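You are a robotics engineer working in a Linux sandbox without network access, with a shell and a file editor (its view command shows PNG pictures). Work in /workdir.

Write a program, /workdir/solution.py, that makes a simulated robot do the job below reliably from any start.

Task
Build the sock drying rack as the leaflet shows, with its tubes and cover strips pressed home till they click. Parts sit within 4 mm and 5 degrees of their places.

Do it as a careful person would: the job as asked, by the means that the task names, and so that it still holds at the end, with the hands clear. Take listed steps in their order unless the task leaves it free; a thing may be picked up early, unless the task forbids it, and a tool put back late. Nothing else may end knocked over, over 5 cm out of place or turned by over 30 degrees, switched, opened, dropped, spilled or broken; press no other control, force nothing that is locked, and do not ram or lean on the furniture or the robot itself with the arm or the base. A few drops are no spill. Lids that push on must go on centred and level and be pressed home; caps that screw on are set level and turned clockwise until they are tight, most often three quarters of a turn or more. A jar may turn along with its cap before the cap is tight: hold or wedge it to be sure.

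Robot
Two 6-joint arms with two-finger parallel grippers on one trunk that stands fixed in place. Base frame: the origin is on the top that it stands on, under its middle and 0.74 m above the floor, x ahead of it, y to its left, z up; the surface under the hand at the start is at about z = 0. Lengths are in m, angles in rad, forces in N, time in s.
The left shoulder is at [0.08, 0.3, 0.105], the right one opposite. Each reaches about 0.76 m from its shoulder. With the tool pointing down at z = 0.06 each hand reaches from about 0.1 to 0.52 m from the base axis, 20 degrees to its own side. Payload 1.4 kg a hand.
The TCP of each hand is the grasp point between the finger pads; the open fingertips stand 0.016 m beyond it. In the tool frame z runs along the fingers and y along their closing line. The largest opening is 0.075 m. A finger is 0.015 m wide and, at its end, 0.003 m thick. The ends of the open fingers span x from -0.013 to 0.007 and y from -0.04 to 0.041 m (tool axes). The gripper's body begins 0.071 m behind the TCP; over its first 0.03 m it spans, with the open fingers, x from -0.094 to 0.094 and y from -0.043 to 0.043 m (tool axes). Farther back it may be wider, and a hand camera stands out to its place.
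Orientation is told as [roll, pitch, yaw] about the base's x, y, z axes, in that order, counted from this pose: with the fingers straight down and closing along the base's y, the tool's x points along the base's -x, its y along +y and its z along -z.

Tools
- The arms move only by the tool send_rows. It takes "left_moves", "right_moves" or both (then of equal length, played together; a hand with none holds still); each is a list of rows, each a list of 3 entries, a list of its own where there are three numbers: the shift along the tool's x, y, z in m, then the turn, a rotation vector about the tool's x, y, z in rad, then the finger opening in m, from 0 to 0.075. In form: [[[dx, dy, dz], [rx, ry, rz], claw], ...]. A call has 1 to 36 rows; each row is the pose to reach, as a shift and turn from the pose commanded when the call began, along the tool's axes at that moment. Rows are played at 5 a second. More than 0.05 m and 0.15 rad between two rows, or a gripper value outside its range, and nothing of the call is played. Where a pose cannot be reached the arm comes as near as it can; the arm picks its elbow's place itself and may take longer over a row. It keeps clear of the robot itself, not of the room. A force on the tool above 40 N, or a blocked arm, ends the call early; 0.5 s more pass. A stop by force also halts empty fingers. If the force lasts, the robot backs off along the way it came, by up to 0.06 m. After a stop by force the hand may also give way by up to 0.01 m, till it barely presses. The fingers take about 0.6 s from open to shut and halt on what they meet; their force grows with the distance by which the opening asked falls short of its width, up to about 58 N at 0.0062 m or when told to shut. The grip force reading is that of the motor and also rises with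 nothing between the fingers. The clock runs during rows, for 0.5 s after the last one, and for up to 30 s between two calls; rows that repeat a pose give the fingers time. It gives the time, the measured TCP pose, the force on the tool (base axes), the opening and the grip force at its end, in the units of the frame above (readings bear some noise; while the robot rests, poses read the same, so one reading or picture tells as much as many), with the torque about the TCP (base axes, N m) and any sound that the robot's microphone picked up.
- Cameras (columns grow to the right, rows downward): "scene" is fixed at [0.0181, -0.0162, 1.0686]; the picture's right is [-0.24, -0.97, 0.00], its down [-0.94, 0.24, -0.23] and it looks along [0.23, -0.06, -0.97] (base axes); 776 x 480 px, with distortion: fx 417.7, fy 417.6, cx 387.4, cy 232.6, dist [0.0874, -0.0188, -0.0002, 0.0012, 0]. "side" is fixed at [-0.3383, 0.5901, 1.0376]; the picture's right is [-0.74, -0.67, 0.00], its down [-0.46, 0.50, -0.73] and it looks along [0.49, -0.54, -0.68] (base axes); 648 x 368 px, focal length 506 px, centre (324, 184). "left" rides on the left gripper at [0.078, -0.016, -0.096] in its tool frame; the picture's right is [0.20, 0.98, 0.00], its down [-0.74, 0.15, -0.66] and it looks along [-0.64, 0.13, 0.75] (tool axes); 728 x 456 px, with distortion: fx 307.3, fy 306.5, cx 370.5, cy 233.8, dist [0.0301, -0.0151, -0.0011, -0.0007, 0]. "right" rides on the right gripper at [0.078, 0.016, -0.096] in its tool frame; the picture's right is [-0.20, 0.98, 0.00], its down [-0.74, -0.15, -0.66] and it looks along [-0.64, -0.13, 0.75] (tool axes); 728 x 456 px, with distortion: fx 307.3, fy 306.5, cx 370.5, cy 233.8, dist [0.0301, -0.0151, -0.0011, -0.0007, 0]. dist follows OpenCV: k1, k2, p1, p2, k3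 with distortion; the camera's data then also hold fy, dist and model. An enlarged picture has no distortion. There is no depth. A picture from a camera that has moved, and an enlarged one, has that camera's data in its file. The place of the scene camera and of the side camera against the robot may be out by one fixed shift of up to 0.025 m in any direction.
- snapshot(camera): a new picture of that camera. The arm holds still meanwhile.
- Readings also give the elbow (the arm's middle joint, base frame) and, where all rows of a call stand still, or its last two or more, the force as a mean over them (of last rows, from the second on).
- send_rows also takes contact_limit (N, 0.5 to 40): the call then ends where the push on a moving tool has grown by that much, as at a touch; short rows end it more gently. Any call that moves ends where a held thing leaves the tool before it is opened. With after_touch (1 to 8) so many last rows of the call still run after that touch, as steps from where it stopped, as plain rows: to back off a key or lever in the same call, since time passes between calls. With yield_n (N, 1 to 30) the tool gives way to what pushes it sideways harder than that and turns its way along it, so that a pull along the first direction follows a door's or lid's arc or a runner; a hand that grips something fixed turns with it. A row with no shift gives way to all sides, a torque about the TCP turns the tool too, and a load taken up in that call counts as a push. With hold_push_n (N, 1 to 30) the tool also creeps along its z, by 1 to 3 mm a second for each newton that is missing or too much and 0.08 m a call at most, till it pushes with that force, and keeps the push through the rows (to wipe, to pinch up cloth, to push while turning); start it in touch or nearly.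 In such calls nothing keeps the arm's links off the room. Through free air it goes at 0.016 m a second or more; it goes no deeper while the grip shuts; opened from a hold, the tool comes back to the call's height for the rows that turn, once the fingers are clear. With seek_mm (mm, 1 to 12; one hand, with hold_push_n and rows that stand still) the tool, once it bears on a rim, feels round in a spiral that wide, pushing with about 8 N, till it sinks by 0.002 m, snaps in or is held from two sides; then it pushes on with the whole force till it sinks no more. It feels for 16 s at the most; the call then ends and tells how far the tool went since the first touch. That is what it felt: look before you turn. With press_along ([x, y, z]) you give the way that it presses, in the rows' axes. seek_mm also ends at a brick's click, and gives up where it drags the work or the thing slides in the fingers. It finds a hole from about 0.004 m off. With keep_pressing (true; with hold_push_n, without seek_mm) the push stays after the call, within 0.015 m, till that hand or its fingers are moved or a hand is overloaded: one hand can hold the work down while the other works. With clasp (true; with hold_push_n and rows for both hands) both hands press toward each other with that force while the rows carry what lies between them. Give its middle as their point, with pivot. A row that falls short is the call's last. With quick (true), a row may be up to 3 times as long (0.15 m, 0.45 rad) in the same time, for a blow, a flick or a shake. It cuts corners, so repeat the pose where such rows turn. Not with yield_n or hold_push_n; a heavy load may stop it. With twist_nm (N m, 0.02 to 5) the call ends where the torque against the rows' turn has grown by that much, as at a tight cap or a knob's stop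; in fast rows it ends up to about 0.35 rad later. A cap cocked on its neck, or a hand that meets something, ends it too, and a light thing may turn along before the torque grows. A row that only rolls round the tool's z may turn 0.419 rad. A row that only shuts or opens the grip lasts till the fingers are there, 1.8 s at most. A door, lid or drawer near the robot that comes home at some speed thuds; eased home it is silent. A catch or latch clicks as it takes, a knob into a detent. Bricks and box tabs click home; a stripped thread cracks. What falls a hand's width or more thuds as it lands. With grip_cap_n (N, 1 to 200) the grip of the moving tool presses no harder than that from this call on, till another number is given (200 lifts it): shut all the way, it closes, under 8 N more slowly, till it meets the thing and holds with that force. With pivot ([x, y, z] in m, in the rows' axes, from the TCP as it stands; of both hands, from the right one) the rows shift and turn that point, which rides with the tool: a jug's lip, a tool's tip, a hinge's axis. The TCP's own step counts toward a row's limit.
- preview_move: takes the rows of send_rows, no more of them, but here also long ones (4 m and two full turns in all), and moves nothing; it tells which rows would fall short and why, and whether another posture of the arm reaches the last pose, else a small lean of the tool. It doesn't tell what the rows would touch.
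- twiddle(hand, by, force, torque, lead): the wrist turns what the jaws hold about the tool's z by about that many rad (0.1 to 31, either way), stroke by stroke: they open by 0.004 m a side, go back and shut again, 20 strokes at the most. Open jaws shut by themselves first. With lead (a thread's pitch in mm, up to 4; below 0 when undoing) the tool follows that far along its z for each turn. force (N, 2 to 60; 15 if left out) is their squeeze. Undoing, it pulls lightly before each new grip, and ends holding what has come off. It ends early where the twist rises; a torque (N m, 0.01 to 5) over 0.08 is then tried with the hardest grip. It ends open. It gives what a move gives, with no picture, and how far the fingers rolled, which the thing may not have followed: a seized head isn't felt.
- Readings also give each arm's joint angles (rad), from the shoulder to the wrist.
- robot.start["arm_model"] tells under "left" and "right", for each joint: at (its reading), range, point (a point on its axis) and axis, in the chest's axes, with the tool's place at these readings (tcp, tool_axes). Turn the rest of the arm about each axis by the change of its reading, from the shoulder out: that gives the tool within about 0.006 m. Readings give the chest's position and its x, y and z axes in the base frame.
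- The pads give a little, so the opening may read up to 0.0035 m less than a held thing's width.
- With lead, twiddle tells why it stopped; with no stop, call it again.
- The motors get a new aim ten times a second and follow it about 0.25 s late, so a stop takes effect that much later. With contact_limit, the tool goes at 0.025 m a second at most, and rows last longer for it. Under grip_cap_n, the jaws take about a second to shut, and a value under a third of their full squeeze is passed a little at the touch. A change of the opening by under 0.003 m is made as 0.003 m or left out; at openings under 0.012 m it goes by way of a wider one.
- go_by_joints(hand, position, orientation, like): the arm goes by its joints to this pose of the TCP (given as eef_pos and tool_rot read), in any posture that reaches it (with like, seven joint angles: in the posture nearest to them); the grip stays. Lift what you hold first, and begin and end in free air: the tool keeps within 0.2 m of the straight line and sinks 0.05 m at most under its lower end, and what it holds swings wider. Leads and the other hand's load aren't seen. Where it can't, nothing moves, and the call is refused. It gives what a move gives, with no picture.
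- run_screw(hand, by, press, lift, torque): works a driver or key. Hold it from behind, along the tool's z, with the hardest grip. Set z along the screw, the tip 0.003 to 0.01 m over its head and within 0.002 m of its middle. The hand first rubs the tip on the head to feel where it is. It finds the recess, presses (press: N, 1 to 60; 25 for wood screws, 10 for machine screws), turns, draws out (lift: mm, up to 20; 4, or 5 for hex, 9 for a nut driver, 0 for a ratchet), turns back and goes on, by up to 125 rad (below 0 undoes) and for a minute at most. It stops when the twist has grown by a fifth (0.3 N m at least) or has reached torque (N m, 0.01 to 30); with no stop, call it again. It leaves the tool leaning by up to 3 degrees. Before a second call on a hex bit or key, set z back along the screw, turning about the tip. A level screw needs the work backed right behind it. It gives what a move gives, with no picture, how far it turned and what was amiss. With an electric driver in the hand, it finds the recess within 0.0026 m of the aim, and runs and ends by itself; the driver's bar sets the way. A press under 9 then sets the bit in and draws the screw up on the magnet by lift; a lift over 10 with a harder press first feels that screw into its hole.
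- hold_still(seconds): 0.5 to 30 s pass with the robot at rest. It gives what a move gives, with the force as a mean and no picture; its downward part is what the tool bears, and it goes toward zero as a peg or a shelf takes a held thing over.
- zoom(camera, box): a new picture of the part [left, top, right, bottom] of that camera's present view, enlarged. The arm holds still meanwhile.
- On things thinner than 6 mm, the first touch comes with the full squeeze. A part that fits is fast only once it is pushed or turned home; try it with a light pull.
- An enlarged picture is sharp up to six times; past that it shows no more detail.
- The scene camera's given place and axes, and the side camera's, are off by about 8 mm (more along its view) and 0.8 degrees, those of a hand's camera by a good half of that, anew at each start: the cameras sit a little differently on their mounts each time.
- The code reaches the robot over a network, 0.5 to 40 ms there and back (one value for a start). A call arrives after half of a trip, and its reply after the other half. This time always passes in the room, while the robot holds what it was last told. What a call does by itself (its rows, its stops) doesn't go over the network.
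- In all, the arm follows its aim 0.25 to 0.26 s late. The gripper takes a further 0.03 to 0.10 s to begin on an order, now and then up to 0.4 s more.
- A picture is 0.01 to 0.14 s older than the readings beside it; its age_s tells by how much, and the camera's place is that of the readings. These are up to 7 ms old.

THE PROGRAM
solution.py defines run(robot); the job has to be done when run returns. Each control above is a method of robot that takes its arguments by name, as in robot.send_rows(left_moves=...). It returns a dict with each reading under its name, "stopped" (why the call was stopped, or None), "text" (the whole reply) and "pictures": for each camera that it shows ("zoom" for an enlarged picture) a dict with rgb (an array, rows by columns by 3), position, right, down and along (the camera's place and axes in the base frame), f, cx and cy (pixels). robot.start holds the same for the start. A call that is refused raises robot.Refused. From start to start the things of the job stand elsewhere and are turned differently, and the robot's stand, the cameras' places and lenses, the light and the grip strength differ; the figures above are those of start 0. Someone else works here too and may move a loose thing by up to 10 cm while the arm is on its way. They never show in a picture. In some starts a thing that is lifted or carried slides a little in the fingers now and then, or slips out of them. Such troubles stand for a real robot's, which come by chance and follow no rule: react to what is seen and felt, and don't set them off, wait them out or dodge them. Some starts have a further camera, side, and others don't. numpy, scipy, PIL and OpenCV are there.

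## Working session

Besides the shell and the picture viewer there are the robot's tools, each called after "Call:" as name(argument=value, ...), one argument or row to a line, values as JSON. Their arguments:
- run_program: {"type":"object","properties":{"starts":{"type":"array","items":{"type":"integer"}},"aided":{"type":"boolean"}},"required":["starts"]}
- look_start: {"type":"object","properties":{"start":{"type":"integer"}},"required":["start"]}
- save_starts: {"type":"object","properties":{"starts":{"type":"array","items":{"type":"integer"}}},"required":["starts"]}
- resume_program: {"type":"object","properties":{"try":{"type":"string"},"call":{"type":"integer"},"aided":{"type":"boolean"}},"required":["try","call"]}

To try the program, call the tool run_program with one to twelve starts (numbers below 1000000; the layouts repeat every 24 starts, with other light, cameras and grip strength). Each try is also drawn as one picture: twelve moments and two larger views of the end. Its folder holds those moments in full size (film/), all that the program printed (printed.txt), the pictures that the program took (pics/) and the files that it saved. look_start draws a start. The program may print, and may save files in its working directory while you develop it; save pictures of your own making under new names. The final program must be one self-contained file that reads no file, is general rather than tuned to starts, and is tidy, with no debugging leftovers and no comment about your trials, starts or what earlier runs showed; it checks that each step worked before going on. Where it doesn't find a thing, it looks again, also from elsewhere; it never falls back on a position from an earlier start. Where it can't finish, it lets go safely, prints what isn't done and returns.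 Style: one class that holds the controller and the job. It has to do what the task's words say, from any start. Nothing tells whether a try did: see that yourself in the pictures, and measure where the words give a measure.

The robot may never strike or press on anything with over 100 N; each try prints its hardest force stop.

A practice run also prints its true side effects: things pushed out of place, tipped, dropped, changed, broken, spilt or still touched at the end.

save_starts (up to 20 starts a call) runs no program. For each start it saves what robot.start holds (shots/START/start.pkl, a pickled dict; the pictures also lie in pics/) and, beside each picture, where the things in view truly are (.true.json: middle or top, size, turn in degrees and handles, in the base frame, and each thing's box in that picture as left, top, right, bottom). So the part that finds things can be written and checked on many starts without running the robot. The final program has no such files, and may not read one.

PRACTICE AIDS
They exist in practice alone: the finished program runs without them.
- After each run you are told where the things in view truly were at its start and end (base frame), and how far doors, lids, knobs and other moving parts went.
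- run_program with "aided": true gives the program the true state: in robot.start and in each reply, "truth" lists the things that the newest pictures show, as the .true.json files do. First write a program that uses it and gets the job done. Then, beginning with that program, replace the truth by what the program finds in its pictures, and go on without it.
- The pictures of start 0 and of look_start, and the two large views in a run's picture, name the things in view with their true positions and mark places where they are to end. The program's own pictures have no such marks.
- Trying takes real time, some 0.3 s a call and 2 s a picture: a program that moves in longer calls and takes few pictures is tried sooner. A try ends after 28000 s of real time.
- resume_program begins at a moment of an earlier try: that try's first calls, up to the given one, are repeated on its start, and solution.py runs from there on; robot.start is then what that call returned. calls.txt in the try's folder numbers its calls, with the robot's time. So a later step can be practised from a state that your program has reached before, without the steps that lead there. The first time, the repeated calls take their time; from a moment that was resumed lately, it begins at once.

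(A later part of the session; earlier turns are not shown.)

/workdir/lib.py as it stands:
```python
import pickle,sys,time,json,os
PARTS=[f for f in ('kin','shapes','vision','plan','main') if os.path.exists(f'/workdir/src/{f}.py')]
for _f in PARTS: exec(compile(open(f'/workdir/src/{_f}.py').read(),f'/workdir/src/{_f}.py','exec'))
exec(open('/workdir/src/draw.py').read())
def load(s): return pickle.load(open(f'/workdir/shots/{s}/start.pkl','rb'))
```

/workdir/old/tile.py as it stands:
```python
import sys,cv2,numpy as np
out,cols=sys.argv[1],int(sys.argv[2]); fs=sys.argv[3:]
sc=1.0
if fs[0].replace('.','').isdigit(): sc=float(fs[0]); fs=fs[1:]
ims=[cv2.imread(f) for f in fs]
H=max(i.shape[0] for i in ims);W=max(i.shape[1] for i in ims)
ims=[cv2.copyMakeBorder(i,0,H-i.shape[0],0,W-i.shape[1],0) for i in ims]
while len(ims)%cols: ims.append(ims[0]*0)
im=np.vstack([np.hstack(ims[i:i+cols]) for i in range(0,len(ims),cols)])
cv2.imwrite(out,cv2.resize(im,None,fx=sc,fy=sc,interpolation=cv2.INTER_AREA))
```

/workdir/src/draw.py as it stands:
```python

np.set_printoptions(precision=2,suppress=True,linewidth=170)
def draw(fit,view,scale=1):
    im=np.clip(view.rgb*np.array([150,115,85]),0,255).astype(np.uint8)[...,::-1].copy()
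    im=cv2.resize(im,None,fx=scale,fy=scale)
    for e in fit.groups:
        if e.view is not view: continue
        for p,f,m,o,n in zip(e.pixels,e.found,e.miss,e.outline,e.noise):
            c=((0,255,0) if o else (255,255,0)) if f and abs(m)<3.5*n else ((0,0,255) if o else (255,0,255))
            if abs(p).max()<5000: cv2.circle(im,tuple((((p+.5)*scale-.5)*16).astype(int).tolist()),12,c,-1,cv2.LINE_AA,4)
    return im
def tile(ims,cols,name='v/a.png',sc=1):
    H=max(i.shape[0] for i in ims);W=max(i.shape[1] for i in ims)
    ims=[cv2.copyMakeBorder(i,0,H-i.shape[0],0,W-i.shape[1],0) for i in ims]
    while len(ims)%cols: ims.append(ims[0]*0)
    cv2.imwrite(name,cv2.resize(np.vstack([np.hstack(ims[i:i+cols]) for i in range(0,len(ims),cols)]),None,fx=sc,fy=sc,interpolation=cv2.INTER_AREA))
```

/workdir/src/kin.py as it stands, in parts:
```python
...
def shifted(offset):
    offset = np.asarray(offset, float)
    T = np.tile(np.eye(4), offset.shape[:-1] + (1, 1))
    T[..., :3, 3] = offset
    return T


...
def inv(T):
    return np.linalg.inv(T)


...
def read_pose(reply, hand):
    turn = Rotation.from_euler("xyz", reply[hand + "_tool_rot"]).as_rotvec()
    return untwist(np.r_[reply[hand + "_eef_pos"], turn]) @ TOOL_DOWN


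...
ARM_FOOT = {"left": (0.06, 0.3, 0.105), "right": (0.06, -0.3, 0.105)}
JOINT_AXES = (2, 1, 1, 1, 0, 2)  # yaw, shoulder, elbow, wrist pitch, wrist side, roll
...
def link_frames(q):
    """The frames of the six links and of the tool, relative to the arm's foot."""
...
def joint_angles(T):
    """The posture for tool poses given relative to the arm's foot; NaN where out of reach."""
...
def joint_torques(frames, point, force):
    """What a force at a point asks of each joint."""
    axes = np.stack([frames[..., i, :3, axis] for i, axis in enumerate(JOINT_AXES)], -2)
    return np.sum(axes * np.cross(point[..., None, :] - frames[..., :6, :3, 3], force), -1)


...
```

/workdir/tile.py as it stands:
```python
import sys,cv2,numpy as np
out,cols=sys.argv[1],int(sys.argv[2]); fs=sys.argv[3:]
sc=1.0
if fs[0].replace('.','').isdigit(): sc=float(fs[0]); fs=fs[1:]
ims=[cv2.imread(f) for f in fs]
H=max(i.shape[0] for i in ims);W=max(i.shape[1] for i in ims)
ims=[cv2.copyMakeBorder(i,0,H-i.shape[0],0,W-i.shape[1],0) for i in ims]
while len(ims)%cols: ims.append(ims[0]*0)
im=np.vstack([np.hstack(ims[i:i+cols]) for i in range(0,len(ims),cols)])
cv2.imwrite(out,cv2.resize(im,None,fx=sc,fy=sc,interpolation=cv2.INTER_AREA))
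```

```bash
cd /workdir && cat > t2.py <<'EOF'
from lib import *
L=pickle.load(open('runs/008_start12/log.pkl','rb'))
foot=shifted(ARM_FOOT['left']);q0=L[0][1]
np.set_printoptions(precision=1)
rows=[]
for tag,qc,r in L:
    T=read_pose(r,'left');q=joint_angles(inv(foot)@T);fr=link_frames(q)
    F=np.array(r['left_mean force'] if 'left_mean force' in r else r['left_ft_force']);M=np.array(r['left_ft_torque'])
    axes=np.stack([fr[i,:3,a] for i,a in enumerate(JOINT_AXES)])
    tau=joint_torques(fr,fr[6,:3,3],F)+axes@M
    rows.append((tag,qc,q,tau))
    if tag in('ramp',): print(tag,((qc-q0)[0]*1000).round(),((q-qc)*1000),F)
    if tag=='press': print(tag,(foot@link_frames(qc)[6])[2,3].round(3),T[:3,3]*1000,((q-qc)*1000),F,tau.round(2)*10)
D=np.array([r[2]-r[1] for r in rows[:-1]]);Ta=np.array([r[3] for r in rows[:-1]])
for j in range(6): print(j,np.polyfit(D[:,j],Ta[:,j],1),np.corrcoef(D[:,j],Ta[:,j])[0,1])
EOF
python3 t2.py
```

```text
ramp 0.0 [ -7.9 -11.8 -13.9  18.5  12.3 -15.5] [ 0.2 -0.8  2. ]
ramp 3.0 [ -5.6 -14.3 -10.5  14.7  11.4 -13.6] [-0.5 -0.7  2.5]
ramp 6.0 [ -8.2 -17.4  -7.   11.3   8.6 -16.3] [-0.9 -0.1  2.2]
ramp 9.0 [ -4.9 -17.6  -3.7   9.3   8.6  -9.9] [-1.3 -1.1  0.7]
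ramp 12.0 [ -8.6 -15.8  -1.1   6.9   4.1 -11.7] [-1.9 -1.1  0.6]
ramp 15.0 [ -8.3 -18.3   1.    4.3   0.4 -11.6] [-0.3 -0.2  0.4]
ramp 18.0 [ -7.5 -22.3   6.1   0.3  -1.1 -11.1] [-0.6 -0.6  0.6]
ramp 21.0 [ -4.1 -12.6   8.   -2.2  -4.1  -9.1] [-2.2 -1.1 -1.1]
ramp 24.0 [ -6.7 -15.5  10.5  -4.8  -7.  -11.7] [-1.6 -0.6 -1. ]
ramp 27.0 [ -9.7 -18.5  13.5  -7.8 -10.  -14.7] [-1.5 -0.2 -1.9]
ramp 30.0 [ -5.  -20.2  17.8 -11.3 -10.5 -11.4] [-2.4 -1.2 -2.3]
ramp 33.0 [ -3.7 -18.4  19.3 -13.6 -14.  -10.4] [-2.5 -1.5 -1.5]
ramp 36.0 [ -6.7 -15.7  21.1 -16.1 -18.1 -13.4] [-2.8 -1.  -2.8]
ramp 33.0 [ -4.1 -12.6  17.6 -12.7 -15.3 -10.8] [-2.7 -0.2 -3.4]
ramp 30.0 [ -1.9  -9.2  13.8  -9.3 -12.5  -8.5] [-4.2 -1.1 -4.1]
ramp 27.0 [-2.  -7.2 11.3 -7.8 -9.5 -5.6] [-2.6 -0.1 -1.6]
ramp 24.0 [ 0.3 -4.2  8.3 -4.8 -6.8 -3.3] [-2.5  0.4 -3. ]
ramp 21.0 [ 3.3 -0.6  3.9 -1.  -3.8 -0.3] [-1.2 -0.2 -1.4]
ramp 18.0 [ 5.6  2.5  0.4  2.4 -1.1  2. ] [0.7 0.2 0.5]
ramp 15.0 [ 8.3  5.2 -2.8  5.8  2.6  6.7] [ 2.  -0.2  0.8]
ramp 12.0 [ 8.9  8.  -4.7  8.   5.4  9.3] [1.  2.7 0.6]
ramp 9.0 [11.9 10.6 -7.3 11.   8.4 12.3] [0.6 0.8 1.1]
ramp 6.0 [ 8.9 11.5 -7.6 11.4  9.1 14.3] [3.2 0.8 2.3]
ramp 3.0 [  9.   14.7 -11.6  15.2  13.   14.7] [3.3 0.3 2.9]
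ramp 0.0 [ 12.   17.2 -13.8  17.8  16.   17.7] [3.1 0.8 2.5]
ramp -3.0 [ 12.4  19.4 -15.6  18.4  18.1  18.3] [3.8 0.4 3.1]
ramp -6.0 [ 10.3  20.8 -17.3  20.7  19.2  16.4] [2.6 1.4 3. ]
ramp -9.0 [ 12.9  23.4 -20.   23.7  22.1  19.1] [4.4 1.3 3.2]
ramp -12.0 [  4.5  21.6 -20.1  21.5  13.8  11.5] [3.2 0.9 2.8]
ramp -15.0 [  6.7  19.6 -14.5  16.8  16.5  13.8] [3.  0.7 3.7]
ramp -18.0 [  9.7  22.6 -17.5  19.8  19.5  16.8] [4.1 0.6 3.2]
ramp -21.0 [ 12.4  25.2 -19.7  22.5  22.4  19.5] [2.8 1.6 3.3]
ramp -24.0 [  8.3  16.9 -11.8  15.   18.6  11.4] [4.4 1.  3.9]
ramp -27.0 [  5.3  20.4 -14.1  16.7  19.3   8.9] [3.3 0.9 2.7]
ramp -30.0 [  8.3  23.4 -17.1  19.7  22.3  11.9] [2.7 0.5 3.1]
ramp -33.0 [ 10.7  19.9 -19.7  19.9  22.8  14.4] [2.9 1.1 4. ]
ramp -36.0 [ 11.   22.6 -20.6  22.1  24.6  16.7] [3.7 0.6 2.7]
ramp -33.0 [  5.   19.7 -17.2  18.9  14.8   7.4] [2.8 1.4 3.6]
ramp -30.0 [  2.4  16.2 -13.4  15.5  12.    4.7] [4.  0.3 2.3]
ramp -27.0 [-0.6 12.7 -9.6 12.2  8.9  1.7] [2.2 0.2 1.5]
ramp -24.0 [-2.8  9.6 -6.   8.8  6.3 -0.6] [1.9 0.3 1.5]
ramp -21.0 [-3.2  6.7 -2.3  5.   2.7 -4.8] [ 1.2 -0.1  1.8]
ramp -18.0 [-5.1  3.7  0.7  1.9  0.2 -6.8] [ 0.1 -0.4 -1.1]
ramp -15.0 [-7.7  0.7  3.7 -1.1 -2.7 -9.4] [ 1.1 -0.8 -0.5]
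ramp -12.0 [ -5.9  -1.1   5.5  -2.3  -2.9 -10.8] [-0.3 -1.1 -0.8]
ramp -9.0 [ -6.8  -4.4   8.4  -4.8  -5.9 -13.8] [-0.9 -0.3 -1.9]
ramp -6.0 [ -9.3  -8.9  13.2 -10.1  -7.9 -14.4] [-1.1 -1.2 -1.2]
ramp -3.0 [ -8.   -8.6  12.8 -11.1 -12.  -15.3] [-2.3 -1.3 -2.2]
ramp 0.0 [ -7.8 -12.   15.  -12.8 -12.9 -13.5] [-1.6 -0.1 -2. ]
ramp 3.0 [ -9.4 -12.9  19.  -16.9 -16.1 -17.1] [-2.9 -1.3 -2.7]
ramp 6.0 [ -8.5 -14.   21.1 -19.  -18.5 -16.5] [-2.8 -1.2 -3.8]
ramp 9.0 [ -9.4 -17.4  25.1 -21.6 -20.  -11.2] [-3.6 -0.9 -3.4]
ramp 12.0 [-12.  -20.   27.2 -24.3 -22.8 -13.9] [-4.2 -0.9 -3.3]
ramp 15.0 [ -4.5 -15.3  25.9 -21.7 -14.4 -13.6] [-3.6 -0.5 -4.5]
ramp 18.0 [ -7.6 -14.1  25.  -19.8 -17.6 -12.1] [-3.4 -0.6 -3. ]
ramp 21.0 [-10.6 -16.7  27.1 -22.5 -20.6 -15.1] [-4.1 -1.1 -3.3]
ramp 24.0 [ -9.8 -21.4  31.7 -27.3 -21.7 -13.6] [-2.4 -1.1 -4.2]
ramp 27.0 [-10.3 -11.3  19.1 -15.8 -22.6 -16.1] [-4.  -1.3 -3.7]
ramp 30.0 [-11.1 -14.9  22.2 -18.2 -18.7 -14.3] [-3.6 -1.7 -3.7]
ramp 33.0 [-12.5 -17.7  24.7 -20.8 -19.1 -15.8] [-4.2 -1.4 -3.3]
ramp 36.0 [-14.1 -19.9  27.1 -23.1 -23.6 -17.5] [-2.6 -1.2 -3.4]
press 0.04 [331.6 326.7  47.5] [ -7.6 -19.6 -10.3  13.1   4.4 -14.6] [ 0.3 -0.9  2.1] [-1.8 -5.  -4.5  0.8  1.7 -1. ]
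press 0.037 [331.6 326.7  45. ] [ -7.6 -19.6 -12.2  16.1   4.3 -14.6] [ 0.2 -0.5  1.9] [-1.  -4.4 -3.9  0.9  1.1 -0.6]
press 0.034 [332.2 326.9  42.3] [ -7.1 -19.  -14.4  16.7   4.4 -14.1] [ 0.4 -0.7  1.9] [-1.2 -4.5 -4.4  0.5  1.8 -1.2]
press 0.031 [332.7 326.8  39.2] [ -7.6 -16.5 -16.9  17.7   4.3 -14.6] [ 0.1 -0.6  2. ] [-1.5 -4.9 -4.   0.9  0.9 -0.6]
press 0.028 [332.7 327.1  36.6] [ -6.6 -18.2 -16.7  18.2   4.4 -13.6] [ 0.2 -0.7  2. ] [-1.8 -4.7 -4.   1.   0.9 -0.5]
press 0.025 [332.  327.1  33.1] [ -6.5 -19.5 -12.9  16.7   4.3 -13.5] [ 0.5 -0.7  2.1] [-1.5 -5.4 -5.4 -0.   1.5 -0.9]
press 0.022 [332.3 327.1  31.1] [ -6.5 -21.1 -15.4  19.8   4.4 -13.5] [ 0.3 -0.6  1.9] [-1.  -4.2 -3.7  1.   1.4 -0.9]
press 0.019 [332.3 327.1  27.4] [ -6.5 -20.5 -13.2  17.    4.4 -13.5] [ 0.5 -0.7  2.1] [-1.8 -5.3 -5.3  0.1  1.4 -0.5]
press 0.016 [332.6 327.4  25. ] [ -5.7 -20.6 -15.7  19.6   4.4 -12.7] [ 0.3 -0.8  2. ] [-1.8 -4.4 -3.7  1.1  1.8 -0.9]
press 0.013 [332.6 327.4  24.8] [ -5.7 -25.2 -22.1  30.6   4.4 -12.7] [ 0.5 -1.3  5.2] [ -3.3 -12.4 -10.4   2.1   1.6  -0.9]
press 0.01 [332.6 327.4  24.6] [ -5.7 -29.8 -28.3  41.5   4.4 -12.7] [ 1.1 -1.2  7.7] [ -3.2 -18.8 -16.7   2.1   1.5  -1.1]
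press 0.007 [332.6 327.1  24.2] [ -6.6 -34.4 -33.8  51.6   4.4 -13.6] [ 1.8 -1.2 10.5] [ -3.8 -27.  -24.9   1.3   1.8  -0.7]
press 0.004 [332.6 327.1  24. ] [ -6.6 -39.4 -39.8  62.5   4.4 -13.6] [ 1.9 -1.4 13.1] [ -3.9 -33.5 -30.2   2.1   1.6  -0.9]
press 0.001 [332.6 327.1  23.9] [ -6.6 -44.6 -45.9  73.8   4.4 -13.6] [ 2.2 -1.  15.4] [ -3.1 -38.9 -34.8   3.    1.4  -0.8]
press -0.002 [332.6 327.   23.7] [ -6.9 -49.8 -51.6  84.7   4.4 -13.9] [ 2.1 -0.3 17.4] [ -1.4 -44.1 -38.9   3.6   0.3  -0.3]
press -0.005 [332.5 327.6  23.5] [ -5.  -55.3 -57.   95.6   4.4 -12. ] [ 2.8 -1.1 19.9] [ -3.3 -50.5 -45.3   3.6   1.3  -1. ]
press -0.008 [332.4 327.6  23.3] [ -5.  -61.1 -62.  106.4   4.4 -12. ] [ 3.1 -1.1 22.2] [ -3.5 -56.5 -50.5   4.1   1.2  -0.7]
press -0.011 [331.6 327.2  22.7] [ -5.6 -66.2 -65.6 118.2   5.1 -12.6] [ 2.8 -1.  24. ] [ -3.  -60.5 -52.7   5.6   1.   -1. ]
press -0.014 [330.5 326.9  21.9] [ -6.3 -73.1 -66.3 127.8   5.  -13.3] [ 2.6 -0.5 25.7] [ -2.1 -64.5 -55.4   6.8   0.2  -0.2]
press -0.017 [330.5 327.   21.8] [ -6.  -79.  -71.7 139.1   5.  -13. ] [ 2.6 -1.1 27.4] [ -3.5 -68.6 -58.4   7.7   1.6  -0.6]
press -0.02 [330.4 327.   21.6] [ -6.4 -87.2 -74.1 147.7   4.1 -13.4] [ 2.4 -1.1 29.1] [ -3.5 -73.1 -61.3   8.4   1.   -0.6]
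press -0.011 [331.9 327.3  23. ] [ -5.4 -68.3 -64.8 116.5   5.4 -11.4] [ 2.5 -1.1 24.5] [ -3.7 -61.9 -53.2   6.1   1.3  -0.7]
press -0.002 [332.5 327.3  23.8] [ -5.2 -53.8 -47.7  80.9   5.7 -12.3] [ 1.9 -1.5 19.3] [ -4.3 -49.4 -42.4   4.3   1.9  -0.9]
press 0.007 [332.5 327.3  24.3] [ -5.2 -38.4 -29.9  47.7   5.7 -12.3] [ 2.2 -1.4 14.2] [ -3.9 -37.2 -34.1   1.2   1.9  -1.1]
press 0.016 [332.4 327.7  24.7] [ -3.9 -24.3 -10.4  14.2   5.8 -11. ] [ 0.7 -1.6  8.5] [ -4.  -21.9 -18.2   2.1   2.2  -1.3]
press 0.025 [331.6 327.3  25.3] [ -5.7 -10.9   9.3 -15.2   4.4 -12.7] [-0.8 -1.3  2.8] [-3.3 -7.1 -3.   2.6  2.3 -0.7]
press 0.034 [326.2 326.7  28.7] [ -6.1   1.4  22.5 -14.5   4.2 -13.1] [-2.1 -0.7 -1.9] [-1.1  5.7 10.   3.5  0.9 -0.6]
press 0.04 [205.5 424.6  40.2] [ -7.   18.7 -18.9 -10.1  -1.   10.1] [3.2 2.2 0.3] [ -1.1  -3.7 -13.8  -9.8   1.3  -0.5]
press 0.037 [204.  423.4  38.5] [ -5.2  14.2 -19.7   0.1  -0.   11.8] [2.  1.5 0.6] [-0.6 -2.8 -9.4 -5.7  1.1 -0.3]
press 0.034 [202.6 422.5  37. ] [ -3.4   8.7 -20.7  10.2  -0.8   9.6] [1.7 1.1 1.2] [-0.8 -3.2 -8.8 -4.2  0.8 -0.2]
press 0.031 [200.9 421.   34.8] [ -2.7   3.7 -18.9  18.8  -0.7  10.4] [1.3 1.3 1.4] [ 0.2 -2.5 -7.7 -2.7  0.2 -0.2]
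press 0.028 [200.9 420.9  32.4] [ -2.4  -1.4 -17.7  19.1   0.   10.6] [0.9 0.2 1.9] [-1.4 -2.9 -5.6 -0.3  1.3  0.1]
press 0.025 [201.6 421.8  30.5] [ -2.2  -5.4 -20.   19.2  -0.4  10.8] [ 1.1 -0.3  2. ] [-1.8 -3.1 -5.1  0.1  2.2 -0.4]
press 0.022 [200.8 421.1  27.8] [ -1.8 -10.5 -17.   21.2  -0.4  11.2] [ 0.2 -0.4  2.1] [-1.  -2.6 -2.9  1.8  1.2 -0.1]
press 0.019 [201.3 421.3  25.3] [ -2.8  -9.8 -19.8  23.4  -0.4  10.2] [0.1 0.2 4.1] [-0.4 -6.5 -8.2  1.5  0.   0.5]
press 0.016 [201.3 421.3  25.2] [ -2.6 -15.5 -27.5  36.7  -0.4   9.4] [0.5 0.5 8.1] [ -0.1 -13.4 -17.4   2.    0.9   0.2]
press 0.013 [201.2 421.3  25.1] [ -2.3 -21.6 -34.9  50.2  -0.4   9.7] [ 1.1  0.9 11.5] [ -0.5 -19.2 -25.9   2.1   1.4   0.2]
press 0.01 [201.2 421.3  24.9] [ -2.3 -27.4 -42.1  63.2  -0.4   9.7] [ 0.6  0.7 14.5] [  0.1 -24.1 -30.2   4.2   2.    0.1]
press 0.007 [201.1 421.3  24.8] [ -2.  -33.9 -49.2  76.8  -0.4  10. ] [ 0.6  1.5 17.8] [  1.1 -29.3 -38.    4.7   1.5   0.3]
press 0.004 [201.3 421.5  24.6] [ -2.  -39.  -57.2  89.9  -0.4  10. ] [ 0.3  1.1 20.8] [  0.9 -34.3 -42.2   6.8   1.5   0.5]
press 0.001 [201.5 421.   24.4] [ -4.3 -46.2 -63.4 103.3  -0.4   8.7] [-0.   1.6 23.5] [  1.8 -38.7 -47.6   7.6   1.6   0.6]
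press -0.002 [200.4 420.6  23.8] [ -1.3 -54.4 -66.5 116.5   0.3  10.7] [-0.2  1.3 25.2] [  1.7 -41.3 -50.    8.8   1.5   0.7]
press -0.005 [199.6 420.   22.6] [  0.4 -55.  -72.8 131.5   1.5  11.4] [-0.3  1.2 27.1] [  1.9 -44.4 -52.7  10.2   2.2   0.4]
press -0.008 [199.3 419.7  21.6] [ -0.4 -56.3 -80.  145.7   0.6  11.6] [ 0.1  1.5 30.2] [  1.9 -49.6 -59.4  10.9   2.5   0.3]
press -0.011 [199.5 419.5  21.4] [ -1.7 -63.5 -86.3 159.2   0.6  10.4] [-0.5  1.4 32.5] [  2.  -52.9 -62.   13.1   2.4   1.2]
press -0.014 [199.6 419.3  21.3] [ -2.1 -71.7 -92.2 173.    1.6  10.9] [-0.8  2.2 35.8] [  3.7 -58.3 -69.   13.8   1.9   1. ]
press -0.017 [199.4 419.6  21.1] [ -0.4 -79.  -98.5 186.7   1.5  11.7] [-0.8  1.7 38.4] [  3.2 -62.3 -72.8  15.6   3.1   0.7]
press -0.02 [202.8 421.   25.5] [  -0.9 -100.4 -115.   206.3    9.2    9.1] [-2.2  1.6 41. ] [  4.8 -67.5 -77.   17.3   3.4   1. ]
0 [22.8 -0. ] 0.709280303482985
1 [60.  -0.1] 0.788806847676205
2 [70.2 -0.1] 0.9688922327183924
3 [3.8 0.1] 0.2611293049704243
4 [-2.6  0.1] -0.25338659278516934
5 [ 4.9 -0. ] 0.838740502778015
```

```bash
cd /workdir
cat > t2.py <<'EOF'
from lib import *
L=pickle.load(open('runs/008_start12/log.pkl','rb'))
foot=shifted(ARM_FOOT['left'])
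Q=np.array([joint_angles(inv(foot)@read_pose(r,'left')) for _,_,r in L]);C=np.array([l[1] for l in L]);m=np.array([l[0]=='rand' for l in L])
i=np.flatnonzero(m)
for j in range(6):
    d=(C[i,j]-Q[i-1,j])*1000;lag=(C[i,j]-Q[i,j])*1000;o=np.argsort(d)
    print(j,' '.join(f'{a:.0f}:{b:.0f}' for a,b in zip(d[o],lag[o]) if abs(a)>9))
EOF
python3 t2.py; python3 tile.py v/a.png 2 1 runs/008_start12/film/*0[09]*.png 2>/dev/null; ls runs/008_start12/film
```

```text
0 -49:-10 -47:-9 -47:-3 -43:-11 -37:-4 -36:-5 -35:-4 -32:-7 -32:-4 -30:-7 -28:-7 -27:-4 -20:-9 -18:-8 -16:-9 -13:-9 -12:-7 12:7 12:8 18:1 24:5 29:6 29:9 32:10 33:4 35:6 39:5 44:9 47:9 62:5
1 -41:-17 -39:-15 -36:-12 -36:-9 -36:-15 -32:-20 -28:-15 -24:-16 -24:-20 -21:-19 -21:-14 -21:-19 -21:-14 -20:-16 9:10 11:11 11:10 11:13 13:12 14:13 15:15 16:14 16:11 18:14 19:11 20:13 31:16 33:14 45:11 46:14 47:13
2 -57:-32 -51:-24 -43:-21 -42:-19 -41:-29 -37:-18 -36:-22 -35:-31 -35:-22 -31:-30 -30:-23 -27:-24 -23:-21 -23:-22 -23:-20 -17:-17 -12:-14 11:8 11:11 15:12 17:8 22:6 25:8 28:14 28:9 31:13 34:17 38:15 39:23 41:8
3 -47:-23 -41:-20 -38:-21 -36:-14 -34:-16 -31:-27 -31:-21 -30:-21 -30:-18 -18:-16 -17:-15 -11:-10 -11:-11 12:13 12:11 14:15 16:15 17:13 17:16 20:15 20:18 21:18 22:21 28:19 37:24 38:22 41:17 44:20 44:12
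4 -33:-16 -32:-17 -32:-19 -31:-25 -30:-19 -30:-22 -25:-16 -20:-18 -19:-15 -18:-15 -18:-14 -17:-16 -16:-9 -13:-13 -11:-10 10:8 12:13 12:11 16:14 18:13 23:14 29:18 29:20 42:22 44:17
5 -56:-10 -52:-12 -47:-19 -39:-18 -30:-18 -28:-14 -26:-10 -25:-10 -20:-12 -19:-18 -18:-15 -14:-14 -11:-11 -11:-9 -10:-7 -9:-7 9:8 10:8 11:7 14:5 15:6 17:14 21:18 21:13 23:12 24:15 24:15 26:9 26:10 26:9 28:17 28:14 30:12 36:12 36:18
00_0s.png
01_11s.png
02_28s.png
03_39s.png
04_56s.png
05_67s.png
06_84s.png
07_96s.png
08_116s.png
09_130s.png
10_154s.png
11_167s.png
```

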